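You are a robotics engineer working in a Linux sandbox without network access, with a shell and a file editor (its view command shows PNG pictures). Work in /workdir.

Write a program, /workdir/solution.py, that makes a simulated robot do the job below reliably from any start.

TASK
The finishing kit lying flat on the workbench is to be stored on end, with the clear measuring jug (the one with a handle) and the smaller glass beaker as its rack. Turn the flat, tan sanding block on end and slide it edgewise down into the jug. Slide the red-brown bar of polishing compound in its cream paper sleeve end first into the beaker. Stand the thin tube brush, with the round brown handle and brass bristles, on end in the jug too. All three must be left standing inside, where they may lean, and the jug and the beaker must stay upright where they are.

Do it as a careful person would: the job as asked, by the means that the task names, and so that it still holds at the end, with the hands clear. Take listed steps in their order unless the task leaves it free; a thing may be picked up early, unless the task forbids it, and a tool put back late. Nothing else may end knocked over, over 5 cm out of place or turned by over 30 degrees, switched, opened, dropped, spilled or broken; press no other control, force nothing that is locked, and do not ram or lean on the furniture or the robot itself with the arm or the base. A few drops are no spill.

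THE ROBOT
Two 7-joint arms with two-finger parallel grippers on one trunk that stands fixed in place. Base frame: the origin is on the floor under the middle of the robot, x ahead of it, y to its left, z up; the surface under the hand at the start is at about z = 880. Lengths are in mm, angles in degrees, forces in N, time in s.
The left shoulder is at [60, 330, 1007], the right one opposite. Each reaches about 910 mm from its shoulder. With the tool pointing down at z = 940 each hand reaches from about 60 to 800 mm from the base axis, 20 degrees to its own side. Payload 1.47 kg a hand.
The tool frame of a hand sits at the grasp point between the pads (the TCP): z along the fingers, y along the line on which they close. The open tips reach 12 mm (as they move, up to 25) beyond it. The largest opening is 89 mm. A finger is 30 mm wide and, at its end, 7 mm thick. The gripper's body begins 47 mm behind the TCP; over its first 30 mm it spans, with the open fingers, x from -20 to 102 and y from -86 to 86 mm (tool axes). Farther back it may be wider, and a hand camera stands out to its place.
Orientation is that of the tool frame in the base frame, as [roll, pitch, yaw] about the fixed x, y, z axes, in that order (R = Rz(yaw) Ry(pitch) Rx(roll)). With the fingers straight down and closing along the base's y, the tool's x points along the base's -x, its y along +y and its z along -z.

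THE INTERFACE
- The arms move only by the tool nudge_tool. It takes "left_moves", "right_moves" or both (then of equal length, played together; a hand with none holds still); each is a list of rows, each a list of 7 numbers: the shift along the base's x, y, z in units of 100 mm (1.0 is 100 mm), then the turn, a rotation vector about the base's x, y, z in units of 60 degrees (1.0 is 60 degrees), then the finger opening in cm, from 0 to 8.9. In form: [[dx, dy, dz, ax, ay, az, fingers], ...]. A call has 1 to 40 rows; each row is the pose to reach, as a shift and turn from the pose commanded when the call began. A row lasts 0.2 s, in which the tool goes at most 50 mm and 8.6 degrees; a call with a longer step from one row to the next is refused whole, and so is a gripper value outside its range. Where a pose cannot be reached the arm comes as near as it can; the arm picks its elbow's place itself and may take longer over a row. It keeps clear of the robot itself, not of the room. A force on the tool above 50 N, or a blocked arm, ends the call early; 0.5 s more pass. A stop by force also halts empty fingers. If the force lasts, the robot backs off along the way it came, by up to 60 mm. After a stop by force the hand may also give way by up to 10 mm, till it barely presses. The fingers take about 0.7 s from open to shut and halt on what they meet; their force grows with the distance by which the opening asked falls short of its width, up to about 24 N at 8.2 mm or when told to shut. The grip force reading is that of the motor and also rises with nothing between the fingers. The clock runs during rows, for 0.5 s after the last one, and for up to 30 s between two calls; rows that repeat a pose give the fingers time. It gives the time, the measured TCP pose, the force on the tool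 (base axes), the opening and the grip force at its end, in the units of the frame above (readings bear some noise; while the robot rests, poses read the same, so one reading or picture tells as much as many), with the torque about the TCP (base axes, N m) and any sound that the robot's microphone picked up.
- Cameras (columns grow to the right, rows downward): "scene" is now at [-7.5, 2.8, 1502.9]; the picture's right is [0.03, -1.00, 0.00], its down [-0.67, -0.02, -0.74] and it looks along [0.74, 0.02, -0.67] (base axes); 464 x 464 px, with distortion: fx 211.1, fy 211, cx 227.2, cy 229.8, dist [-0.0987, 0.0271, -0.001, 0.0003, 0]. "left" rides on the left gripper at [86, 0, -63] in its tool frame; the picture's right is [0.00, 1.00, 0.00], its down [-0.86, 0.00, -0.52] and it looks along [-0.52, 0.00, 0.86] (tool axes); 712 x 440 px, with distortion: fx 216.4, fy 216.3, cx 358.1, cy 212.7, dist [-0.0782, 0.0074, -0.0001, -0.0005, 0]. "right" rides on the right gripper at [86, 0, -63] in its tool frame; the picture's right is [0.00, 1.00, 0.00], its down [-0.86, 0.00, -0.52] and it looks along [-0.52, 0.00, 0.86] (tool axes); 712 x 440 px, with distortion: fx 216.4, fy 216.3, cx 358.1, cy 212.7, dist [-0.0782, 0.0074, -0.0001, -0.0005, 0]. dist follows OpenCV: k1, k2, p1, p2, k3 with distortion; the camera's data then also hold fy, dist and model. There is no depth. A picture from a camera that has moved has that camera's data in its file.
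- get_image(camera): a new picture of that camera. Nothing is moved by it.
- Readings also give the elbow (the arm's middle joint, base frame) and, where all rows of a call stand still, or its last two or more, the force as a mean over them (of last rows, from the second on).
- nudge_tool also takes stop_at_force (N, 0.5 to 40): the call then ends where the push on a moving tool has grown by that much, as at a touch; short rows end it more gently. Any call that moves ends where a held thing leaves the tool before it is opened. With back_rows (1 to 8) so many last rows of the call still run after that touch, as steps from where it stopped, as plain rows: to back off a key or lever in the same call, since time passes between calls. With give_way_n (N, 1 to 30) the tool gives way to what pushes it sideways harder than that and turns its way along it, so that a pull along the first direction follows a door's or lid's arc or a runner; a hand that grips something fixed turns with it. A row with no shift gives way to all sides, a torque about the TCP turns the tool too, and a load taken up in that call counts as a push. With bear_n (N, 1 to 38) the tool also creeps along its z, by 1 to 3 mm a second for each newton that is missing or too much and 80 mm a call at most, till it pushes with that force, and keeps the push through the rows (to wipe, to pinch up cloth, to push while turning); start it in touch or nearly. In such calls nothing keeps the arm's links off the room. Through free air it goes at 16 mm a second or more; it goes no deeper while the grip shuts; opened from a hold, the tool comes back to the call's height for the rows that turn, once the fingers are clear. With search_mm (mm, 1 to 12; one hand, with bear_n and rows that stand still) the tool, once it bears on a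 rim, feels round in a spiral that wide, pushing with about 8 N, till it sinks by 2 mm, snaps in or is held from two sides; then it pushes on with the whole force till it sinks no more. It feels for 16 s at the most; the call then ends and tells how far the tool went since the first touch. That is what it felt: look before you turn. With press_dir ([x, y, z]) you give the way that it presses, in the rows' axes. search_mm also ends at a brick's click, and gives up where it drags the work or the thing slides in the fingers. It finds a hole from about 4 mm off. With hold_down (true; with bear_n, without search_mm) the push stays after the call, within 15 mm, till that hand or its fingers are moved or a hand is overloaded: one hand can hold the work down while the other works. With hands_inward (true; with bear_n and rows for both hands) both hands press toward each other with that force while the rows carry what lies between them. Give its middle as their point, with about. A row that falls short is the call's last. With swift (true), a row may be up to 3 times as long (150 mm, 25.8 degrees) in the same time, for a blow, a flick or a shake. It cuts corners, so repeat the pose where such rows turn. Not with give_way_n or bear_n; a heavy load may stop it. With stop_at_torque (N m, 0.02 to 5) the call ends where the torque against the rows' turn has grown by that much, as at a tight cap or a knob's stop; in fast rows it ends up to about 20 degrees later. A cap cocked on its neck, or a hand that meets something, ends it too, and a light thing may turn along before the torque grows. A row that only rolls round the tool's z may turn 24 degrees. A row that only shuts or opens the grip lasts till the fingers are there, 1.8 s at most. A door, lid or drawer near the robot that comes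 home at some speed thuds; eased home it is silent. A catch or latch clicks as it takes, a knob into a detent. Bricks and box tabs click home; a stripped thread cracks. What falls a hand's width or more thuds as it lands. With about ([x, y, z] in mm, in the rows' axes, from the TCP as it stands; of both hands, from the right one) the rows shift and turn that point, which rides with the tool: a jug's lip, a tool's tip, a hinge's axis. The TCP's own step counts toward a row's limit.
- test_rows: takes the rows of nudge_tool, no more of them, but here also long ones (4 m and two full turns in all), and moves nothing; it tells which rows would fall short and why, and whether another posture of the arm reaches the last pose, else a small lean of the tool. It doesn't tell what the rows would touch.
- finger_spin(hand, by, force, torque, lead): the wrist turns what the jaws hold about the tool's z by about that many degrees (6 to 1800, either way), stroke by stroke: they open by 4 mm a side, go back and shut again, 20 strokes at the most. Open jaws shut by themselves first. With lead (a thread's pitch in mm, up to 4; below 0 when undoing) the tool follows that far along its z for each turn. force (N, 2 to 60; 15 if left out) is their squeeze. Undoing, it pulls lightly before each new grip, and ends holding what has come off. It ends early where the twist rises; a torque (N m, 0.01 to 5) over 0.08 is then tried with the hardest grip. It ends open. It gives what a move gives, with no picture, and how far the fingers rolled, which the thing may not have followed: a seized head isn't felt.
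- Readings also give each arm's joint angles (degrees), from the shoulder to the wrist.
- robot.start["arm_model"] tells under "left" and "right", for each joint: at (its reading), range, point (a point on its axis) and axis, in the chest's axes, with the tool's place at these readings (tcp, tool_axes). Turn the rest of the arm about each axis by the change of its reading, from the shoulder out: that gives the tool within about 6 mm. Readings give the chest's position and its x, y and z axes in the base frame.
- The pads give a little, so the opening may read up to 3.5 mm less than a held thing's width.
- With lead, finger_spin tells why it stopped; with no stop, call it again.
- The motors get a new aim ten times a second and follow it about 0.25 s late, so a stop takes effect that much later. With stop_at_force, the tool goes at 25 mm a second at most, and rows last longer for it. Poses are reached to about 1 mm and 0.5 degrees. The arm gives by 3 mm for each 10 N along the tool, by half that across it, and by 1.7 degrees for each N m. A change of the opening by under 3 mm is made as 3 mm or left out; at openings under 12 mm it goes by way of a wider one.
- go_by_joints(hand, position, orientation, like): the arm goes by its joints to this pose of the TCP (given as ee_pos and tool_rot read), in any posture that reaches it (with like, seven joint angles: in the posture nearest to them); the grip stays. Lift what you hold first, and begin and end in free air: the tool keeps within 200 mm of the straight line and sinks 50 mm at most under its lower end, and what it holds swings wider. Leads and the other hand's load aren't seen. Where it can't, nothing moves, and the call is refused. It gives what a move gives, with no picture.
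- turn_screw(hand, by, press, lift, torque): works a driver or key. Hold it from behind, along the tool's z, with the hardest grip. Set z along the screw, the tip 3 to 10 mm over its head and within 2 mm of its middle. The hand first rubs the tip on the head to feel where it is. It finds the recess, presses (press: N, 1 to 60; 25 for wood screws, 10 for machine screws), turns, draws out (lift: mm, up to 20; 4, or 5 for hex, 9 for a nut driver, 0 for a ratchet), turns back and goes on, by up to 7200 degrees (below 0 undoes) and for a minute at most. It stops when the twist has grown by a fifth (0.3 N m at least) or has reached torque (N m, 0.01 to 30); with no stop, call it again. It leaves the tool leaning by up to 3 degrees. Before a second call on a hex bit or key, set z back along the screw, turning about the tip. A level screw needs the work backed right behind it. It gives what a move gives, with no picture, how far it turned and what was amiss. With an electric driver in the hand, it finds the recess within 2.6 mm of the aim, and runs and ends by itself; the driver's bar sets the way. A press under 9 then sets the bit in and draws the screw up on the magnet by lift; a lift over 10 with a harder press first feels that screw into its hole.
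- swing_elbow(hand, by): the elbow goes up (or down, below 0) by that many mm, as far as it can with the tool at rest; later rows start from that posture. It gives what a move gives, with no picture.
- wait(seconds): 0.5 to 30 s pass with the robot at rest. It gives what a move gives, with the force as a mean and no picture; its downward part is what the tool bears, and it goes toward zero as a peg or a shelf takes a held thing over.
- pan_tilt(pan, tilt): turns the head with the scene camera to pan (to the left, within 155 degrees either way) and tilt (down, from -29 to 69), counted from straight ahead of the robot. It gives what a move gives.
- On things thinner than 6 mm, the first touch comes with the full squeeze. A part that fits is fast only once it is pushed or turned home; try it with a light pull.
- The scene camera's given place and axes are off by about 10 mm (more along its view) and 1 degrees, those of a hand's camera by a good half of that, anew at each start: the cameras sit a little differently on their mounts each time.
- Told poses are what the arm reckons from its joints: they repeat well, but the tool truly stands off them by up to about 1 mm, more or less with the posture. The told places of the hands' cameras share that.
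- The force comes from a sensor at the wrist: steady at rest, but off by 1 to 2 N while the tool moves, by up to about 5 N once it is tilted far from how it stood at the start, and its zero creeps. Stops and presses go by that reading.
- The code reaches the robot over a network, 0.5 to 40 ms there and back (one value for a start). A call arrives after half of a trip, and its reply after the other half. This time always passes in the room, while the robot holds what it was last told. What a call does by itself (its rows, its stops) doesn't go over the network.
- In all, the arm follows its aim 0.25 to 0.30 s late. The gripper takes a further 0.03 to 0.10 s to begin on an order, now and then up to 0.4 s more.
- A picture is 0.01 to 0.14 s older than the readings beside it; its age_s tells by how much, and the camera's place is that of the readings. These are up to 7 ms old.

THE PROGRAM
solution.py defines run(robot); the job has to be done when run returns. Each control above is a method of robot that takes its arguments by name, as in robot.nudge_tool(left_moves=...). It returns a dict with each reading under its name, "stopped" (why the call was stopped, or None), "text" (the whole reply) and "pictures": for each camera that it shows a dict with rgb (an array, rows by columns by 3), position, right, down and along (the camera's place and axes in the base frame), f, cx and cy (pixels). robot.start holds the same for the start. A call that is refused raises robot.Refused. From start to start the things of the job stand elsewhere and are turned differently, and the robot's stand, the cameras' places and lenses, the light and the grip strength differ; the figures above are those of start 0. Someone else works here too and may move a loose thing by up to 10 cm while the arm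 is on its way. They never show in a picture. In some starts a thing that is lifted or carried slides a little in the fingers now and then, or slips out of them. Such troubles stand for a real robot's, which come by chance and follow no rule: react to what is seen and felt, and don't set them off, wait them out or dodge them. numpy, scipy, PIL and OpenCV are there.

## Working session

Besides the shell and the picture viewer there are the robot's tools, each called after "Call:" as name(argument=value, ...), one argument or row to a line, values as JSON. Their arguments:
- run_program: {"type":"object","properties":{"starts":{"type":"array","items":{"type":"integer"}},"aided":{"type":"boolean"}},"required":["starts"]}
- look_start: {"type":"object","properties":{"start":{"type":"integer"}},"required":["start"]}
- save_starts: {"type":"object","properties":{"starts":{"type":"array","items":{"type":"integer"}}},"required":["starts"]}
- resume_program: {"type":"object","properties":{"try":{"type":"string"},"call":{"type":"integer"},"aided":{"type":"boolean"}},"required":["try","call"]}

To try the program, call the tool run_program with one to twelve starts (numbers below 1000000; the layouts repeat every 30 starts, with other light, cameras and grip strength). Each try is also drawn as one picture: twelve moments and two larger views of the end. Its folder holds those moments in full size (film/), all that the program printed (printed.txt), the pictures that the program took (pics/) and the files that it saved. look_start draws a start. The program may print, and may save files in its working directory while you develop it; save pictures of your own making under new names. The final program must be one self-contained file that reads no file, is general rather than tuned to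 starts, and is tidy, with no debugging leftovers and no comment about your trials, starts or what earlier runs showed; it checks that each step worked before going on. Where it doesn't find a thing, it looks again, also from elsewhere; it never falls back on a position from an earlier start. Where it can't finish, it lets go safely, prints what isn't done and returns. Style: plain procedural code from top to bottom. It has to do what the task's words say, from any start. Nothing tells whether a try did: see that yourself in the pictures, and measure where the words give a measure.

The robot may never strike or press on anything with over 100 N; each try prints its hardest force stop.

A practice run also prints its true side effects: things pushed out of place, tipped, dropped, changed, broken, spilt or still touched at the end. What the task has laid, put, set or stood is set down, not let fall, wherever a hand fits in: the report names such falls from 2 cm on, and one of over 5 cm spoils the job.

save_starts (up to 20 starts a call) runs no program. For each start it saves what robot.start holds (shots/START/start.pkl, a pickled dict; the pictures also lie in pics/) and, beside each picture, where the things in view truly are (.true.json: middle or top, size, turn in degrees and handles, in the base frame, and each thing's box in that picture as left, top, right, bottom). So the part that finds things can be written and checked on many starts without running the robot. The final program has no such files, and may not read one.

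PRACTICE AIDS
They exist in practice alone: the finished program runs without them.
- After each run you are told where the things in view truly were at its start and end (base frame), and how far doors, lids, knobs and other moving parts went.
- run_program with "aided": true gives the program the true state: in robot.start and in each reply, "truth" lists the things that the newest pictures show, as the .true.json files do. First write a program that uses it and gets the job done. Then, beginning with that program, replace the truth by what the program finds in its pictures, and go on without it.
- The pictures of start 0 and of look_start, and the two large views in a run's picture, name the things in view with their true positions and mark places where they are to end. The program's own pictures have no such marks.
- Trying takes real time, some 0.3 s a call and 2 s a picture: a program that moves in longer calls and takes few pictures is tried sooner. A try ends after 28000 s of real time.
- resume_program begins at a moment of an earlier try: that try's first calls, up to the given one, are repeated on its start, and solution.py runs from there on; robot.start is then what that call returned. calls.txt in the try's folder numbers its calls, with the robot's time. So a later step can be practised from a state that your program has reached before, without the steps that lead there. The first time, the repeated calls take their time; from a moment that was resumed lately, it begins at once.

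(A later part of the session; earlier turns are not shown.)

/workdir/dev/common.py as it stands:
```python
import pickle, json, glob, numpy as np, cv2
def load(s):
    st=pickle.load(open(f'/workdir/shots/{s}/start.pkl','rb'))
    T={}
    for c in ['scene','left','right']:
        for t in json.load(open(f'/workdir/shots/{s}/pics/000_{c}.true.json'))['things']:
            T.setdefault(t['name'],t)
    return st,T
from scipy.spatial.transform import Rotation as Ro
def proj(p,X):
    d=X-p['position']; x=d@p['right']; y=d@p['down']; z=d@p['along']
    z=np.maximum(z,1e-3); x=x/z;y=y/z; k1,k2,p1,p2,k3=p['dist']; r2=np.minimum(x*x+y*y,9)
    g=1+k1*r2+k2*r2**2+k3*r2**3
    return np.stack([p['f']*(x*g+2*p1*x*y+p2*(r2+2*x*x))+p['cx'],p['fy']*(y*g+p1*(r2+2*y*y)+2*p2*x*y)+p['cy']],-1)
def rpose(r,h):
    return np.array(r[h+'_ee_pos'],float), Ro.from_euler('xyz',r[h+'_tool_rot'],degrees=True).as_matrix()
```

```bash
cd /workdir/dev; cat p4_plan.py
```

```text
# ---------------------------------------------------------------- room to move

def along_lines(corners, step):
    """Points along a chain of straight lines."""
    corners = np.array(corners, float)
    run = np.r_[0, np.cumsum(np.linalg.norm(np.diff(corners, axis=0), axis=1))]
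    marks = np.union1d(run, np.arange(0, run[-1], step))
    return np.transpose([np.interp(marks, run, values) for values in corners.T])


def hand_balls(opening):
    """The gripper in the tool frame as balls (x, y, z, radius): the slim parts as bare points on their edges."""
    tip, side = tip_reach(opening), opening / 2
    finger = along_lines([(0, -36), (0, 0), (7, 0), (8, -9), (13, -12), (13, -44)], 7)
    link = along_lines([(13, -44), (25, -57), (48, -71), (45, -90)], 7)
    balls = [(x, sign * (side + y), tip + z, 0) for profile, half in ((finger, 15), (link, 7))
             for y, z in profile for x in (-half, half) for sign in (-1, 1)]
    balls += [(x, y, -47, 0) for x, y in along_lines([(-22, -45), (28, -45), (28, 45), (-22, 45), (-22, -45)], 9)]
    balls += [(3, y, -76, 29) for y in (-27, 0, 27)] + [(0, y, z, 42) for y in (-17, 17) for z in (-108, -138)]
    balls += [(0, 0, z, 58) for z in (-180, -220, -260)] + [(-45, 0, -101, 30), (91, 0, -84, 30), (58, 0, -110, 26)]
    return np.array(balls, float)


def thing_balls(name):
    half = np.array(KIT[name]["size"]) / 2
    if KIT[name]["round"]:
        return along_lines([(half[1] - half[0], 0, 0, half[1]), (half[0] - half[1], 0, 0, half[1])], 8)
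    ring = [(-1, -1), (1, -1), (1, 1), (-1, 1), (-1, -1)]
    edges = [[(end, *corner) for corner in ring] for end in (-1, 1)] + [[(-1, *c), (1, *c)] for c in ring[1:]]
    return np.pad(np.vstack([along_lines(edge * half, 10) for edge in edges]), ((0, 0), (0, 1)))


def arm_balls(arm, joints, balls):
    """Middles and radii of the balls that ride with the tool, and of the arm's links, for a stack of postures."""
    tools, places, _ = arm_chain(arm, joints)
    shares = np.linspace(0, 1, 6)[:, None]
    links = [places[:, None, a] * (1 - shares) + places[:, None, b] * shares for a, b in ((1, 3), (3, 5))]
    return np.hstack([carry_points(tools, balls[:, :3])] + links), np.r_[balls[:, 3], np.full(12, 72.0)]


def box_gaps(points, low, high):
    outside = np.maximum(np.float32(low) - points, points - np.float32(high))
    return np.linalg.norm(np.maximum(outside, 0), axis=-1) + np.minimum(outside.max(-1), 0)


def thing_gaps(name, pose, points):
    """Distances from a thing; a vessel's wall is thin, and its handle and spout count on both sides."""
    local = (points - np.float32(pose[:3, 3])) @ np.float32(pose[:3, :3])
    if name in KIT:
        half = np.array(KIT[name]["size"]) / 2
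        return box_gaps(local, -half, half)
    vessel, height = VESSELS[name], local[..., 2]
    wall = np.interp(height, (0, vessel["height"]), (vessel["base"], vessel["rim"]))
    gaps = np.hypot(np.hypot(local[..., 0], local[..., 1]) - wall, np.maximum(0, height - vessel["height"])) - 1.5
    for low, high in vessel["knobs"]:
        gaps = np.minimum(gaps, box_gaps(np.abs(local), low, high))
    return gaps


def map_clutter(cell, heights):
    """Distances from whatever stands on the bench apart from the kit and the vessels, on a grid."""
    ground = level_grid(MAP_AREA, MAP_STEP, cell["bench"] + 5)
    for name, pose in cell["poses"].items():
        heights = np.where(thing_gaps(name, pose, ground) < 22, 0, heights)
        if name in VESSELS:
            heights = np.where(np.linalg.norm(ground - pose[:3, 3], axis=-1) < VESSELS[name]["rim"], 0, heights)
    levels = np.arange(0, MAP_TOP + 100, MAP_STEP)
    taken = (levels < heights[..., None]) & (heights[..., None] > 2 * MAP_STEP)
    return np.float32(ndimage.distance_transform_edt(~taken) - 1) * MAP_STEP


def scene_gaps(cell, points, radii, without=None):
    """How far balls are from the things on the bench; beyond ROOMY the figure is rough."""
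    points = np.float32(points)
    index = np.rint((points - (MAP_AREA[0], MAP_AREA[2], cell["bench"])) / MAP_STEP).astype(int)
    gaps = cell["clutter"][tuple(np.moveaxis(np.clip(index, 0, np.array(cell["clutter"].shape) - 1), -1, 0))]
    for name, pose in cell["poses"].items():
        offset = points[..., :2] - np.float32(pose[:2, 3])
        near = np.hypot(offset[..., 0], offset[..., 1]) < 105 + ROOMY + radii
        if name != without:
            gaps[near] = np.minimum(gaps[near], thing_gaps(name, pose, points[near]))
    return gaps - radii


def other_hand(hand):
    return HANDS[1 - HANDS.index(hand)]


def other_arm_gaps(cell, hand, points, radii):
    other = other_hand(hand)
    balls = np.vstack([hand_balls(WIDE_OPEN)[-13:], [(0, y, z, 40) for y in (-45, 0, 45) for z in (-55, -10)]])
    middles, sizes = arm_balls(cell["arms"][other], joints_now(cell, other)[None], balls)
    return (cdist(points.reshape(-1, 3), middles[0]) - sizes).min(1).reshape(points.shape[:-1]) - radii


def clearance(cell, hand, joints, opening, name=None, grips=None, touching=False):
    """The least gap around an arm in each of some postures; grips is a held thing's pose in the tool frame.

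    With touching, the fingers and the held thing may come right down to the bench.
    """
    arm = cell["arms"][hand]
    points, radii = arm_balls(arm, joints, hand_balls(opening))
    if name:
        load = thing_balls(name)
        points = np.hstack([points, carry_points(arm_chain(arm, joints)[0] @ grips, load[:, :3])])
        radii = np.r_[radii, load[:, 3]]
    bench = points[..., 2] - cell["bench"] - radii
    if touching:
        bench[(radii < 10) & (bench > -1)] = ROOMY
    gaps = np.minimum(bench, scene_gaps(cell, points, radii, name)).min(1)
    coarse = (radii > 10) | (np.arange(len(radii)) % 8 == 0)
    return np.minimum(gaps, other_arm_gaps(cell, hand, points[:, coarse], radii[coarse]).min(1) - 10)


def plan_route(cell, hand, goal, opening, name=None, grip=None):
    """Postures that lead to a goal posture clear of everything, lifted or drawn back where needed; or None."""
    arm, start = cell["arms"][hand], joints_now(cell, hand)
    detours = np.array(list(itertools.product(np.linspace(0, 1, 5), (0, -90), (0, 40, 90, 160))))[1:]
    seeds = start + detours[:, :1] * (goal - start)
    vias, room = solve_joints(arm, shifted(arm_chain(arm, seeds)[0], np.insert(detours[:, 1:], 1, 0, 1)), seeds)
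    nodes = np.vstack([start, goal, vias[room > 3]])
    gaps = clearance(cell, hand, nodes, opening, name, grip)
    if gaps[1] < 0:
        return None
    margins = np.r_[np.minimum(gaps[:2] - 1, TRAVEL_GAP), np.full(len(nodes) - 2, TRAVEL_GAP)]
    lengths = cdist(nodes * JOINT_WEIGHTS, nodes * JOINT_WEIGHTS) + 6
    lengths[gaps < margins] = lengths[:, gaps < margins] = np.inf
    clear = set()
    while True:
        before = dijkstra(lengths, indices=1, return_predecessors=True)[1]
        if before[0] < 0:
            return None
        path = [0]
        while path[-1] != 1:
            path.append(before[path[-1]])
        unknown = [leg for leg in zip(path, path[1:]) if leg not in clear]
        if not unknown:
            return nodes[path[1:]]
        a, b = unknown[0]
        shares = np.linspace(0, 1, int(lengths[a, b] / 1.2))
        postures = nodes[a] + shares[:, None] * (nodes[b] - nodes[a])
        needed = np.minimum(TRAVEL_GAP, np.minimum(margins[a] + 40 * shares, margins[b] + 40 * (1 - shares)))
        places = arm_chain(arm, postures)[0][:, 0, 3]
        over_bench = not name or places.min() > min(cell["front"] + 20, places[0], places[-1]) - 15
        if over_bench and np.all(clearance(cell, hand, postures, opening, name, grip) >= needed):
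            clear.add((a, b))
        else:
            lengths[a, b] = lengths[b, a] = np.inf


# ---------------------------------------------------------------- choosing grips and places

def list_grips(name, turn):
    """Grips near the upper end of a thing that rests with the given turn.

    Returns the thing's poses in the tool frame, the widths between the pads, and costs for a scant hold.
    """
    half, up = np.array(KIT[name]["size"]) / 2, turn[2]
    height = top_height(name, turn)
    pad = level_grid((-14, 15, -33, 0), 2, 0).reshape(-1, 3)[:, [0, 2, 1]]
    solid = half * (1, 0.5, 0.5) if KIT[name]["round"] else half
    grips, widths, holds = [], [], []
    for axis, sign, tilt, depth in itertools.product((1, 2), (-1, 1), range(-90, 91, 10), GRIP_DEPTHS):
        closing = np.eye(3)[axis]
        fingers = spin(closing, tilt)[:, 0]
        if abs(up[axis]) > 0.5 or fingers @ up > -0.45:
            continue
        axes = np.transpose([np.cross(closing * sign, fingers), closing * sign, fingers])
        tip = tip_reach(2 * half[axis])
        corners = np.array([(-15, 0, tip), (15, 0, tip)]) @ axes.T
        place = -fingers * (tip - 13)
        place[0] = depth - half[0] - corners[:, 0].max()
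        place += up * max(0, min(4, height / 10) - height / 2 - ((corners + place) @ up).min())
        touch = (pad + UP * tip) @ axes.T + place
        grips.append(np.linalg.inv(make_pose(axes, place)))
        widths.append(2 * half[axis])
        holds.append(np.all(np.abs(touch) <= solid, 1).sum())
    holds = np.array(holds) / max(holds)
    good = holds > 0.2
    return np.array(grips)[good], np.array(widths)[good], 4 * (1 - holds[good])


def reach_costs(cell, hand, name, poses, grips, widths, rise, spare):
    """Costs (infinite: impossible) and postures for coming straight down to each pose with each grip.

    The fingers stand open by spare mm more than the grip's width.
    """
    arm = cell["arms"][hand]
    tools = (poses[:, None] @ np.linalg.inv(grips)).reshape(-1, 4, 4)
    which = np.tile(np.arange(len(grips)), len(poses))
    costs, above = np.full(len(tools), np.inf), np.zeros((len(tools), 7))
    for width in np.unique(widths):
        alive = np.flatnonzero(widths[which] == width)
        joints, rooms, gaps = None, np.full(len(alive), np.inf), np.full(len(alive), np.inf)
        for height in (rise, 0, 12, rise / 3, rise * 2 / 3):
            if len(alive) == 0:
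                break
            joints, room = solve_joints(arm, shifted(tools[alive], UP * height), joints)
            if height == rise:
                above[alive] = joints
            good = room > LEAST_JOINT_ROOM
            gap = clearance(cell, hand, joints[good], min(width + spare, WIDE_OPEN), name, grips[which[alive[good]]], True)
            rooms[good], gaps[good] = np.minimum(rooms[good], room[good]), np.minimum(gaps[good], gap)
            good &= gaps > LEAST_GAP
            alive, joints, rooms, gaps = alive[good], joints[good], rooms[good], gaps[good]
        across = np.maximum(0, -tools[alive, 1, 3] * np.sign(arm["shoulder"][1]))
        costs[alive] = 2 * np.maximum(0, 1 - rooms / 30) ** 2 + 4 * np.maximum(0, 1 - gaps / ROOMY) ** 3 + across / 200
    return costs.reshape(len(poses), -1), above.reshape(len(poses), -1, 7)


def turned_poses(places, turn):
    headings = spin("z", np.arange(0, 360, 15)) @ turn
    return make_pose(headings, np.array(places)[:, None]).reshape(-1, 4, 4)


def rack_poses(cell, name):
    """Poses on end in the roomiest spots of the thing's vessel, and the rise that clears the rim."""
    vessel, (x, y, _) = VESSELS[KIT[name]["rack"]], cell["poses"][KIT[name]["rack"]][:3, 3]
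    spots = level_grid((x - 32, x + 33, y - 32, y + 33), 1, cell["bench"] + vessel["height"] / 2)
    room = scene_gaps(cell, spots, 0, name) * (np.hypot(spots[..., 0] - x, spots[..., 1] - y) <= 32)
    spots = [spots[i, j] for i, j in best_peaks(room, 2, 41) if room[i, j] > 0.8 * room.max()]
    middle = cell["bench"] + vessel["floor"] + KIT[name]["size"][0] / 2
    return turned_poses([(*spot[:2], middle) for spot in spots], ON_END), vessel["height"] + HOVER_GAP


def bench_poses(cell, name, turn):
    """Poses on open spots of the bench, near the thing and its vessel."""
    spots = level_grid((cell["front"] + 60, 720, -400, 400), 10, cell["bench"] + 10).reshape(-1, 3)
    room = np.min([scene_gaps(cell, spots, 0, name)] + [thing_gaps(other, pose, spots) for other, pose
                                                        in cell["poses"].items() if other != name], 0)
    ways = sum(np.linalg.norm(spots - cell["poses"][other][:3, 3], axis=1) for other in (name, KIT[name]["rack"]))
    merit, chosen = np.minimum(room, 130) - ways / 8, []
    for _ in range(8):
        chosen.append(spots[merit.argmax()])
        merit[np.linalg.norm(spots - chosen[-1], axis=1) < 70] -= 1000
    return turned_poses([(*spot[:2], cell["bench"] + top_height(name, turn) / 2) for spot in chosen], turn)


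def pick_options(cell, hand, name):
    """The ways in which a hand can take a thing as it rests, cheapest first; ways that failed before cost more."""
    options, pose = [], cell["poses"][name]
    either_end = name == "block" and abs(pose[2, 0]) < 0.5
    for pose in [pose, pose @ make_pose(spin("z", 180))][:1 + either_end]:
        grips, widths, scant = list_grips(name, pose[:3, :3])
        costs, joints = reach_costs(cell, hand, name, pose[None], grips, widths, BENCH_RISE, PICK_SPARE)
        costs = costs[0] + scant + sum(0.6 * (difference(grips, grip) < 15) for grip in cell["failed"][name])
        options += [dict(hand=hand, pose=pose, grip=grips[k], width=widths[k], cost=costs[k], joints=joints[0, k])
                    for k in np.flatnonzero(np.isfinite(costs))]
    return sorted(options, key=lambda option: option["cost"])


def best_move(cell, name, options, goals, rise, later=0):
    """The cheapest way to take a thing and set it down in one of the goal poses; later holds their own costs."""
    moves = []
    for hand in HANDS:
        own = [option for option in options if option["hand"] == hand]
        if not own:
            continue
        grips, widths, taking, starts = (np.array([option[key] for option in own])
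                                         for key in ("grip", "width", "cost", "joints"))
        costs, joints = reach_costs(cell, hand, name, goals, grips, widths, rise, RELEASE_SPARE)
        costs += taking + np.reshape(later, (-1, 1)) + np.linalg.norm((joints - starts) * JOINT_WEIGHTS, axis=-1) / 100
        g, k = np.unravel_index(costs.argmin(), costs.shape)
        moves.append(dict(own[k], cost=costs[g, k], goal=goals[g], rise=rise, goal_joints=joints[g, k]))
    return min((move for move in moves if move["cost"] < np.inf), key=lambda move: move["cost"], default=None)


def storing_costs(cell, name, poses):
    """What it would cost to store a thing from each of some poses, which differ only in place and heading."""
    goals, rise = rack_poses(cell, name)
    grips, widths, scant = list_grips(name, poses[0, :3, :3])
    best = np.full(len(poses), np.inf)
    for hand in HANDS:
        costs = reach_costs(cell, hand, name, goals, grips, widths, rise, RELEASE_SPARE)[0].min(0) + scant
        good = np.argsort(costs)[:min(8, np.isfinite(costs).sum())]
        if len(good):
            taking = reach_costs(cell, hand, name, poses, grips[good], widths[good], BENCH_RISE, PICK_SPARE)[0]
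            best = np.minimum(best, (taking + costs[good]).min(1))
    return best


def plan_move(cell, name):
    """Straight into the vessel if one grip can do that, else to a place on the bench from which one can."""
    options = [pick_options(cell, hand, name) for hand in HANDS]
    move = best_move(cell, name, sum(options, []), *rack_poses(cell, name))
    if move:
        return dict(move, stores=True)
    for turn in [ON_END, np.eye(3)][KIT[name]["round"]:]:
        goals = bench_poses(cell, name, turn)
        later = storing_costs(cell, name, goals)
        if turn is not ON_END:
            later = np.minimum(later, 20)
        good = np.argsort(later)[:100]
        move = best_move(cell, name, options[0][:30] + options[1][:30], goals[good], BENCH_RISE, later[good])
        if move:
            return dict(move, stores=False)
    return None


def plan_from_hand(cell, name, move, goals, rise):
    """The best of some goals for a thing already held. The last few millimetres are left to touch."""
    held = dict(move, cost=0.0, joints=joints_now(cell, move["hand"]))
    move = best_move(cell, name, [held], shifted(goals, UP * LEEWAY), rise - LEEWAY)
    return move and dict(move, goal=shifted(move["goal"], -UP * LEEWAY), rise=rise)


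def plan_looks(cell, move):
    """Postures from which the free hand sees a held thing over its goal, best first: near, and from the side."""
    hand, watcher = move["hand"], other_hand(move["hand"])
    tool = move["goal"] @ np.linalg.inv(move["grip"])
    lowered = solve_joints(cell["arms"][hand], tool[None], joints_now(cell, hand))[0][0]
    later = dict(cell, reading={**cell["reading"], hand + "_joint angles": lowered})
    bearing, down, distance = np.transpose(list(itertools.product(range(0, 360, 15), (25, 40, 55), (230, 290, 360))))
    sight = (spin("z", bearing) @ spin("y", down))[..., 0]
    eyes = move["goal"][:3, 3] + UP * (move["rise"] - 25) - sight * distance[:, None]
    tools = tool_pose(eyes, bearing, 105 - down) @ make_pose(place=-HAND_CAMERA)
    joints, room = solve_joints(cell["arms"][watcher], tools)
    line = eyes[:, None] + sight[:, None] * (distance[:, None, None] - 90) * np.linspace(0, 1, 12)[:, None]
    free = np.minimum(other_arm_gaps(cell, watcher, line, 0), scene_gaps(cell, line, 0)).min(1)
    gaps = np.minimum(*(clearance(state, watcher, joints, WIDE_OPEN) for state in (cell, later)))
    costs = (2 - 2 * np.abs(sight @ tool[:3, 1]) + distance / 200 + np.abs(down - 40) / 40
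             + np.maximum(0, 1 - free / 20) + np.maximum(0, 1 - room / 30) + np.maximum(0, 1 - gaps / 60)
             + np.linalg.norm((joints - joints_now(cell, watcher)) * JOINT_WEIGHTS, axis=1) / 200)
    costs[(room < LEAST_JOINT_ROOM) | (gaps < ROOMY)] = np.inf
    postures = []
    while np.isfinite(costs.min()) and len(postures) < 8:
        postures.append(joints[costs.argmin()])
        costs[np.linalg.norm(eyes - eyes[costs.argmin()], axis=1) < 110] = np.inf
    return postures
```

```bash
cd /workdir/dev; cat p5_move.py p6_job.py
```

```text
# ---------------------------------------------------------------- moving

def joints_now(cell, hand):
    return np.array(cell["reading"][hand + "_joint angles"], float)


def tool_now(cell, hand):
    turn = Rotation.from_euler("xyz", cell["reading"][hand + "_tool_rot"], degrees=True).as_matrix()
    return make_pose(turn, cell["reading"][hand + "_ee_pos"])


def opening_now(cell, hand):
    return float(np.clip(cell["reading"][hand + "_opening"], 0, WIDE_OPEN))


def command(cell, control, **arguments):
    """Give the robot one order; tells whether it was "done", "stopped" or "refused"."""
    try:
        cell["reading"] = getattr(cell["robot"], control)(**arguments)
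    except cell["robot"].Refused:
        dev_refused(cell, control, arguments)  # DEV
        return "refused"
    if cell["reading"]["stopped"] and "as much as was asked" not in cell["reading"]["stopped"]: print("   STOPPED", control, cell["reading"]["stopped"][:110])  # DEV
    return "stopped" if cell["reading"]["stopped"] else "done"


def follow(cell, paths, **options):
    """Lead hands through tool poses, a row to each, with the fingers as last asked; True if nothing stopped them."""
    moves = {}
    for hand, poses in paths.items():
        start = tool_now(cell, hand)
        moves[hand + "_moves"] = np.c_[(poses[:, :3, 3] - start[:3, 3]) / 100, turn_between(start, poses) / 60,
                                       np.full(len(poses), cell["asked"][hand] / 10)].tolist()
    return command(cell, "nudge_tool", **moves, **options) == "done"


def set_fingers(cell, hand, opening):
    cell["asked"][hand] = min(opening, WIDE_OPEN)
    follow(cell, {hand: np.array([tool_now(cell, hand)] * 3)})


def slide_to(cell, targets, step=40.0):
    """Move hands straight to their target poses, by at most step mm a row."""
    ways = {hand: (target[:3, 3] - tool_now(cell, hand)[:3, 3], turn_between(tool_now(cell, hand), target))
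            for hand, target in targets.items()}
    count = max(int(max(np.linalg.norm(shift), 5 * np.linalg.norm(turn)) / step) + 1 for shift, turn in ways.values())
    shares, paths = np.linspace(0, 1, min(count, 40) + 1)[1:], {}
    for hand, (shift, turn) in ways.items():
        start = tool_now(cell, hand)
        paths[hand] = make_pose(spin(turn, shares) @ start[:3, :3], start[:3, 3] + np.outer(shares, shift))
    return follow(cell, paths)


def rise_to(cell, hand, height):
    tool = tool_now(cell, hand)
    return slide_to(cell, {hand: shifted(tool, UP * max(0, height - tool[2, 3]))}, step=15.0)


def feel_down(cell, hand, stages):
    """Go straight down, by stages of (depth reached, mm a row), till a light touch. Returns the depth gone."""
    start, depths = tool_now(cell, hand), [0.0]
    for depth, step in stages:
        if depth > depths[-1]:
            depths += list(np.linspace(depths[-1], depth, int((depth - depths[-1]) / step) + 2)[1:])
    follow(cell, {hand: shifted(start, np.outer(depths[1:], -UP))}, stop_at_force=TOUCH_FORCE)
    print("   feel", round(start[2, 3] - tool_now(cell, hand)[2, 3], 1), "of", depths[-1], cell["reading"][hand + "_contact_force"])  # DEV
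    return start[2, 3] - tool_now(cell, hand)[2, 3]


def go_to_posture(cell, hand, joints):
    """Go by the joints; where the robot declines that, lead the tool along the same way in rows."""
    tools = arm_chain(cell["arms"][hand], np.linspace(joints_now(cell, hand), joints, 25)[1:])[0]
    orientation = Rotation.from_matrix(tools[-1, :3, :3]).as_euler("xyz", degrees=True)
    outcome = command(cell, "go_by_joints", hand=hand, position=tools[-1, :3, 3].tolist(),
                      orientation=orientation.tolist(), like=joints.tolist())
    arrived = follow(cell, {hand: tools}) if outcome == "refused" else outcome == "done"
    if difference(tool_now(cell, hand), tools[-1]) > 4: print("   SHORT", hand, difference(tool_now(cell, hand), tools[-1]).round())  # DEV
    return arrived and difference(tool_now(cell, hand), tools[-1]) < 12


def travel(cell, hand, goal, name=None, grip=None):
    """Take an arm to a posture by a clear route, in legs short enough to stay on it."""
    route = plan_route(cell, hand, goal, opening_now(cell, hand), name, grip)
    if route is None:
        print("   NO ROUTE", hand, joints_now(cell, hand), goal.round())  # DEV
        return False
    for posture in route:
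        start = joints_now(cell, hand)
        count = int(np.abs((posture - start) * JOINT_WEIGHTS).max() / 40) + 1
        if not all(go_to_posture(cell, hand, joints) for joints in np.linspace(start, posture, count + 1)[1:]):
            return False
        if np.abs(joints_now(cell, hand) - posture).max() > 20: print("   POSTURE OFF", hand, (joints_now(cell, hand) - posture).round(), posture.round())  # DEV
    return True


def survey_pose(hand, x, y, z, heading, lean):
    side = 1 if hand == "left" else -1
    return tool_pose((x, y * side, z), heading * side, lean)


def survey_posture(cell, hand, place):
    return solve_joints(cell["arms"][hand], survey_pose(hand, *place)[None])[0][0]


def park(cell, hand):
    """Take an empty hand back to its own side, high over the bench."""
    goal = survey_posture(cell, hand, SURVEY[-1])
    return np.abs(joints_now(cell, hand) - goal).max() < 12 or travel(cell, hand, goal)


def clear_hands(cell):
    """Park both hands, open. One that finds no way waits for the other, and then tries again from higher up."""
    for attempt in range(4):
        stuck = [hand for hand in HANDS if not park(cell, hand)]
        if not stuck:
            break
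        for hand in stuck * (attempt > 0):
            slide_to(cell, {hand: shifted(tool_now(cell, hand), (-15, 0, 45))}, step=15.0)
    for hand in HANDS:
        if cell["asked"][hand] < WIDE_OPEN:
            set_fingers(cell, hand, WIDE_OPEN)
    return not stuck


# ---------------------------------------------------------------- looking

def look(cell, hand):
    reply = cell["robot"].get_image(camera=hand)
    tools = [(tool_now(cell, each), opening_now(cell, each)) for each in HANDS]
    dev_keep(cell, hand, reply, tools)  # DEV
    view = make_view(reply["pictures"][hand], hand, tools, cell["errors"].get(hand))
    if hand in cell["mats"]:
        add_colours(view, cell["mats"][hand])
    return view


def sweep(cell, places):
    views = []
    for place in places:
        slide_to(cell, {hand: survey_pose(hand, *place) for hand in HANDS})
        views += [look(cell, hand) for hand in HANDS]
    return views


def locate_vessel(cell, name, views):
    pose, score = find_vessel(name, views, cell["bench"], cell["poses"].get(name))
    cell["states"][name] = "standing" if score > VESSEL_SCORE else "missing"
    if score > VESSEL_SCORE:
        cell["poses"][name] = pose


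def locate_thing(cell, name, views):
    """Find a kit thing in its vessel or on the bench; once handled, it may rest on any side."""
    rack, handled = KIT[name]["rack"], name in cell["handled"]
    inside, inside_score = None, 0
    if handled and rack in cell["poses"]:
        inside, inside_score = find_inside(name, cell["poses"][rack], views)
        print("     inside", name, round(inside_score, 2))  # DEV
    pose, score = None, 0
    if cell["states"][name] != "stored" or inside_score < 1.4 * INSIDE_SCORE:
        turns = resting_turns(name)[:None if handled else 1]
        pose, score = max((find_thing(name, views, cell["bench"], turn) for turn in turns), key=lambda found: found[1])
        if inside is not None and np.linalg.norm(pose[:2, 3] - cell["poses"][rack][:2, 3]) < VESSELS[rack]["rim"]:
            score = 0
    if score > THING_SCORE and score > inside_score:
        cell["states"][name], cell["poses"][name] = "loose", pose
    elif inside_score > INSIDE_SCORE:
        cell["states"][name], cell["poses"][name] = "stored", inside
    else:
        cell["states"][name] = "missing"


def locate_all(cell, views):
    """Find everything in the given views; for what they don't show, look from elsewhere too."""
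    for again in (False, True):
        names = [name for name, state in cell["states"].items() if not again or state == "missing"]
        if again and names:
            views = views + sweep(cell, ELSEWHERE)
        for name in names:
            (locate_vessel if name in VESSELS else locate_thing)(cell, name, views)
    print("%.0fs" % cell["reading"]["time_s"], "survey", cell["states"])  # DEV


def first_survey(cell):
    """Look over the whole bench, set the cameras right by its mat, and find the things and the clutter."""
    views = [look(cell, hand) for hand in HANDS]
    for hand in HANDS:
        go_to_posture(cell, hand, survey_posture(cell, hand, SURVEY[0]))
    views += [look(cell, hand) for hand in HANDS] + sweep(cell, SURVEY[1:])
    cell["mats"] = {hand: mat_colour([view for view in views if view["hand"] == hand]) for hand in HANDS}
    for view in views:
        add_colours(view, cell["mats"][view["hand"]])
    cell["errors"], cell["bench"] = calibrate(views)
    locate_all(cell, views)
    cell["front"], heights = map_bench(views, cell["bench"])
    cell["clutter"] = map_clutter(cell, heights)


def survey(cell):
    dev_tag(cell, "resurvey", None, None)  # DEV
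    locate_all(cell, sweep(cell, SURVEY[2:]))


# ---------------------------------------------------------------- the job

def holds(cell, move):
    return abs(opening_now(cell, move["hand"]) - move["width"] + 1.5) < 4.5


def let_go(cell, move, spare, height):
    set_fingers(cell, move["hand"], move["width"] + spare)
    rise_to(cell, move["hand"], height)


def take(cell, name, move):
    """Look at a thing once more from close by, grip it and lift it; True if it is in the hand."""
    hand, known = move["hand"], cell["poses"][name]
    set_fingers(cell, hand, move["width"] + PICK_SPARE)
    if not travel(cell, hand, move["joints"]):
        return False
    dev_tag(cell, "pre", name, move)  # DEV
    pose, score = find_thing(name, [look(cell, each) for each in HANDS], cell["bench"], known[:3, :3], known)
    print("   again", name, round(score, 2), round(difference(pose, known), 1))  # DEV
    if score < THING_SCORE or difference(pose, known) > 12:
        return False
    tool = pose @ np.linalg.inv(known) @ move["pose"] @ np.linalg.inv(move["grip"])
    above = tool[2, 3] + BENCH_RISE
    slide_to(cell, {hand: shifted(tool, UP * BENCH_RISE)})
    cell["handled"].add(name)
    if KIT[name]["round"]:
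        depth = feel_down(cell, hand, [(BENCH_RISE - 5, 5), (BENCH_RISE + 9, 1)])
        rise_to(cell, hand, above - depth + 2.5)
    else:
        depth = feel_down(cell, hand, [(BENCH_RISE, 5)])
    if depth > BENCH_RISE - 5:
        set_fingers(cell, hand, 0)
        print("   grip", cell["reading"][hand + "_opening"], cell["reading"][hand + "_grasp_force"], (tool_now(cell, hand) - tool)[:3, 3].round(1))  # DEV
        if holds(cell, move) and rise_to(cell, hand, above) and holds(cell, move):
            return True
    let_go(cell, move, PICK_SPARE, above)
    return False


def watch(cell, name, move, skip):
    """See how the held thing sits in the fingers and where its vessel stands, if need be from several sides.

    The first skip viewpoints are passed over. Returns the grip as seen, or None if the pictures leave doubt.
    """
    hand, rack = move["hand"], KIT[name]["rack"]
    dev_tag(cell, "hover", name, move)  # DEV
    views, postures, known = [look(cell, hand)], plan_looks(cell, move), cell["poses"][rack]
    for posture in postures[skip:] + postures[:skip]:
        if not travel(cell, other_hand(hand), posture):
            continue
        views.append(look(cell, other_hand(hand)))
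        if not holds(cell, move):
            return None
        grip, score = fit_in_hand(name, move["grip"], tool_now(cell, hand), views)
        print("   in hand", round(score, 2), (np.linalg.inv(grip) - np.linalg.inv(move["grip"]))[:3, 3].round(1), turn_between(grip, move["grip"])[1].round(1))  # DEV
        sure, last = score > HELD_SCORE, len(views) > 3
        if move["stores"]:
            pose, score = find_vessel(rack, views, cell["bench"], known)
            shift = pose[:3, 3] - known[:3, 3]
            print("   rack", round(score, 2), shift.round(1))  # DEV
            if score < VESSEL_SCORE or (np.linalg.norm(shift) > 8 and not last):
                if last:
                    return None
                continue
            cell["poses"][rack] = shifted(known, shift / 2) if np.linalg.norm(shift) < 4 else pose
        if sure or last:
            return grip if sure else move["grip"]
    return None


def follow_vessel(cell, name, move, before):
    """Shift the goal, and what already stands in the vessel, by as much as the vessel is found to have moved."""
    rack = KIT[name]["rack"]
    shift = cell["poses"][rack][:3, 3] - before[:3, 3]
    for other in KIT:
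        if cell["states"][other] == "stored" and KIT[other]["rack"] == rack:
            cell["poses"][other] = shifted(cell["poses"][other], shift)
    return shifted(move["goal"], shift)


def lower(cell, name, move):
    """Lower the held thing till it stands, and let go; if it meets something on the way, rise again instead."""
    hand, rise = move["hand"], move["rise"]
    hover = shifted(move["goal"] @ np.linalg.inv(move["grip"]), UP * rise)
    slide_to(cell, {hand: hover}, step=15.0)
    if difference(tool_now(cell, hand), hover) > 5:
        return False
    depth = feel_down(cell, hand, [(2 * HOVER_GAP * move["stores"], 3), (rise - 12, 20), (rise + 9, 1.2)])
    if depth < rise - 30 and holds(cell, move):
        rise_to(cell, hand, hover[2, 3])
        return False
    cell["poses"][name] = move["goal"]
    cell["states"][name] = "stored" if move["stores"] else "loose"
    dev_tag(cell, "down", name, move); look(cell, other_hand(hand))  # DEV
    let_go(cell, move, RELEASE_SPARE, hover[2, 3])
    return True


def deliver(cell, name, move):
    """Carry the held thing to its goal, aim anew by what is seen there, and set it down; True once it stands."""
    hand, arrived = move["hand"], False
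    for attempt in range(4):
        if not holds(cell, move):
            return False
        if not arrived:
            park(cell, other_hand(hand))
            arrived = travel(cell, hand, move["goal_joints"], name, move["grip"])
            if not arrived:
                continue
        before = cell["poses"][KIT[name]["rack"]]
        grip = watch(cell, name, move, attempt)
        if grip is None:
            return False
        move["grip"], goal = grip, follow_vessel(cell, name, move, before)
        goals = rack_poses(cell, name)[0] if move["stores"] else turned_poses([goal[:3, 3]], goal[:3, :3])
        revised = plan_from_hand(cell, name, move, goal[None], move["rise"])
        if not revised:
            park(cell, other_hand(hand))
            revised = plan_from_hand(cell, name, move, goals, move["rise"])
        if not revised:
            return False
        move.update(revised)
        hover = shifted(move["goal"] @ np.linalg.inv(grip), UP * move["rise"])
        arrived = difference(tool_now(cell, hand), hover) < 35
        if arrived and lower(cell, name, move):
            return True
    return False


def put_back(cell, name, move):
    """Set a thing that can't go on down on an open spot, or failing that where it was taken from."""
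    hand = move["hand"]
    print("   PUT BACK", name)  # DEV
    park(cell, other_hand(hand))
    for turn in [move["pose"][:3, :3]] + resting_turns(name):
        back = plan_from_hand(cell, name, dict(move, stores=False), bench_poses(cell, name, turn), BENCH_RISE)
        if back and travel(cell, hand, back["goal_joints"], name, move["grip"]) and lower(cell, name, back):
            return
        if not holds(cell, move):
            return
    travel(cell, hand, move["taken_at"], name, move["grip"])
    height = tool_now(cell, hand)[2, 3]
    feel_down(cell, hand, [(height - cell["bench"], 10)])
    let_go(cell, move, PICK_SPARE, height)


def handle(cell, name):
    """Move a loose thing into its vessel, by way of the bench where it needs a new grip. Ends at the first mishap."""
    for _ in range(3):
        move = plan_move(cell, name)
        if not move:
            print("   NO PLAN", name)  # DEV
            return
        dev_plan(cell, name, move)  # DEV
        move["taken_at"], planned_grip = move["joints"], move["grip"]
        taken = take(cell, name, move)
        if not (taken and deliver(cell, name, move)):
            cell["failed"][name].append(planned_grip)
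            if taken and holds(cell, move):
                put_back(cell, name, move)
            return
        if move["stores"] or not clear_hands(cell):
            return


def run(robot):
    warnings.filterwarnings("ignore", "Gimbal lock")
    cell = dict(robot=robot, reading=robot.start, arms={hand: read_arm(robot.start, hand) for hand in HANDS},
                asked=dict.fromkeys(HANDS, WIDE_OPEN), errors={}, mats={}, poses={}, handled=set(),
                states=dict.fromkeys([*VESSELS, *KIT], "missing"), failed={name: [] for name in KIT})
    first_survey(cell)
    states = cell["states"]
    for name in KIT:
        for _ in range(MOST_TRIES):
            if states[name] == "stored":
                break
            if states[name] == "loose" and states[KIT[name]["rack"]] == "standing":
                handle(cell, name)
            if not clear_hands(cell):
                print("Not finished: an arm has no clear way back.")
                return report(cell)
            survey(cell)
    report(cell)


def report(cell):
    undone = [f"the {name} was not seen standing upright" for name in VESSELS if cell["states"][name] != "standing"]
    undone += [f"the {thing['title']} is not in the {thing['rack']}" if cell["states"][name] == "loose" else
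               f"the {thing['title']} was not seen in the {thing['rack']} or on the bench"
               for name, thing in KIT.items() if cell["states"][name] != "stored"]
    print("Not done: " + "; ".join(undone) + "." if undone else "Done: all three things stand in their vessels.")
    print("time", cell["reading"]["time_s"])  # DEV
```

```bash
cd /workdir/dev; cat dumps.py data.py tplan.py; ls ../runs; nproc
```

```text
from data import *
def entries(run): return [pickle.load(open(f,'rb')) for f in sorted(glob.glob(f'/workdir/runs/{run}/v*.pkl'))]
def view_of(e):
    v=make_view(e['pic'],e['hand'],e['tools'],e['errors'].get(e['hand']))
    add_colours(v,e['mats'][e['hand']]); return v
def groups(run,tag):
    E=[e for e in entries(run) if e['tag']==tag]; out=[]
    for e in E:
        if out and abs(out[-1][-1]['time']-e['time'])<1e-6: out[-1].append(e)
        else: out.append([e])
    return out
def tr(G):
    T={}
    for e in G:
        for t in e['truth'] or []: T.setdefault(t['name'],t)
    return T
def draw(v,items):
    im=np.clip(v['rgb'],0,255).astype(np.uint8).copy()
    for n,P,c in items:
        p,_=outline(n,P,v)
        for x,y in project(v,carry_points(P,p)): cv2.circle(im,(int(round(x)),int(round(y))),0,c,-1)
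    return im
import sys,pickle,glob,importlib,time
sys.path.insert(0,'/workdir/dev')
import common
src=''.join(open(f).read() for f in sorted(glob.glob('/workdir/dev/p[0-9]_*.py')))
open('/workdir/dev/built.py','w').write(src)
from built import *
np.set_printoptions(precision=1,suppress=True,linewidth=200)
SS=[1,2,7,8,9,11,12,13,16,17,18,28]
def rtool(r,h): return make_pose(Rotation.from_euler('xyz',r[h+'_tool_rot'],degrees=True).as_matrix(),r[h+'_ee_pos'])
def views_of(s):
    log,st=pickle.load(open(f'/workdir/runs/005_start{s}/log.pkl','rb'))
    return [make_view(e['pic'],e['cam'],[(rtool(e['r'],h),e['r'][h+'_opening']) for h in HANDS],None) for e in log],st
def truth(s):
    T=common.load(s%30)[1]
    if s%30<10:
        for k,v in common.load(s%30+30)[1].items(): T.setdefault(k,v)
    if 'beaker' not in T:
        t=T['lab beaker']; T['beaker']=dict(top=list(np.array(t['centre'])+spin('z',t['yaw'])[:,0]*2),yaw=t['yaw'])
    if 'jug' not in T:
        t=T['measuring jug']; T['jug']=dict(top=list(np.array(t['centre'])-spin('z',t['yaw'])[:,0]*14.5),yaw=t['yaw'])
    return T
def show(ims,cols,name='a'):
    ims=[np.clip(i,0,255).astype(np.uint8) for i in ims]; ims=[np.dstack([i]*3) if i.ndim==2 else i for i in ims]
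    ims+=[ims[0]*0]*(-len(ims)%cols)
    cv2.imwrite(f'/workdir/dev/v/{name}.png',np.vstack([np.hstack(ims[i:i+cols]) for i in range(0,len(ims),cols)])[:,:,::-1])
def prep(s,keep=None):
    V,st=views_of(s)
    if keep is not None: V=[V[i] for i in keep]
    for h in HANDS:
        m=mat_colour([v for v in V if v['hand']==h])
        for v in V:
            if v['hand']==h: add_colours(v,m)
    return V,st
def calprep(s,keep=None):
    V,st=prep(s,keep); err,b=pickle.load(open(f'/workdir/dev/v/cal{s}.pkl','rb'))
    for v in V: mount_view(v,err[v['hand']])
    return V,st,b
NAMES=dict(block='sanding block',bar='bar of polishing compound',brush='brass tube brush',jug='jug',beaker='beaker')
def tpose(T,n):
    t=T[NAMES[n]]; c=np.array(t.get('centre',t.get('top')),float)
    if n in VESSELS: c[2]=880
    return make_pose(spin('z',t['yaw']+180*(n=='bar')),c)
def perr(P,Q,n):
    a=np.degrees(np.arctan2(P[1,0],P[0,0])-np.arctan2(Q[1,0],Q[0,0])); m=180 if n=='block' else 360
    return np.r_[(P-Q)[:2,3],(a+m/2)%m-m/2]
from data import *
maps=pickle.load(open('v/maps.pkl','rb'))
def mkcell(s):
    st=common.load(s)[0]; T=truth(s)
    cell=dict(arms={h:read_arm(st,h) for h in HANDS},reading={},poses={n:tpose(T,n) for n in NAMES},bench=880.)
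    if s in maps: b,cell['front'],H=maps[s]
    else:
        cell['front']=min(cell['poses'][n][0,3] for n in NAMES)//50*50+22; cell['front']=min(cell['front'],522)
        H=np.zeros(maps[1][2].shape)
    cell['clutter']=map_clutter(cell,H)
    cell['rest']={}
    for h,sg in zip(HANDS,(1,-1)):
        cell['rest'][h]=solve_joints(cell['arms'][h],tool_pose((430,360*sg,1170),35*sg,31)[None])[0][0]
        cell['reading'][h+'_joint angles']=cell['rest'][h]
    return cell
def lean(T): return np.degrees(np.arccos(-T[2,2]))*np.sign(T[2,0]+1e-9)
if __name__=='__main__':
  for s in map(int,sys.argv[1:]):
    cell=mkcell(s); print('== start',s)
    for name in KIT:
        for k in range(4):
            t=time.time(); m=plan_move(cell,name); t=time.time()-t
            if not m: print('  ',name,'NO PLAN %.1fs'%t); break
            h=m['hand']; R=cell['reading']; t2=time.time()
            r1=plan_route(cell,h,m['joints'],min(89,m['width']+30))
            R[h+'_joint angles']=m['joints']
            r2=plan_route(cell,h,m['goal_joints'],m['width'],name,m['grip'])
            R[h+'_joint angles']=m['goal_joints']
            A=m['pose']@np.linalg.inv(m['grip']); B=m['goal']@np.linalg.inv(m['grip'])
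            o=other_hand(h); L=plan_look(cell,o,m['goal'][:3,3]+UP*(m['rise']-25),B[:3,1])
            r3=plan_route(cell,o,L[0],89) if len(L) else None
            cell['poses'][name]=m['goal']
            r4=plan_route(cell,h,cell['rest'][h],m['width']+8); t2=time.time()-t2
            R[h+'_joint angles']=cell['rest'][h]
            print('   %-5s %-5s %s cost %.1f lean %3.0f->%3.0f at'%(name,h,'store' if m['stores'] else 'stage',m['cost'],lean(A),lean(B)),m['goal'][:2,3].round(),'grip',np.linalg.inv(m['grip'])[:3,3].round(),'routes',[None if r is None else len(r) for r in (r1,r2,r3,r4)],'t %.1f %.1f'%(t,t2))
            if m['stores']: break
003_start24
004_start0
005_start1
005_start11
005_start12
005_start13
005_start16
005_start17
005_start18
005_start2
005_start28
005_start7
005_start8
005_start9
006_start31
006_start32
006_start37
006_start47
007_start60
007_start64
007_start71
007_start72
007_start73
007_start78
007_start88
007_start89
008_start47
2
```

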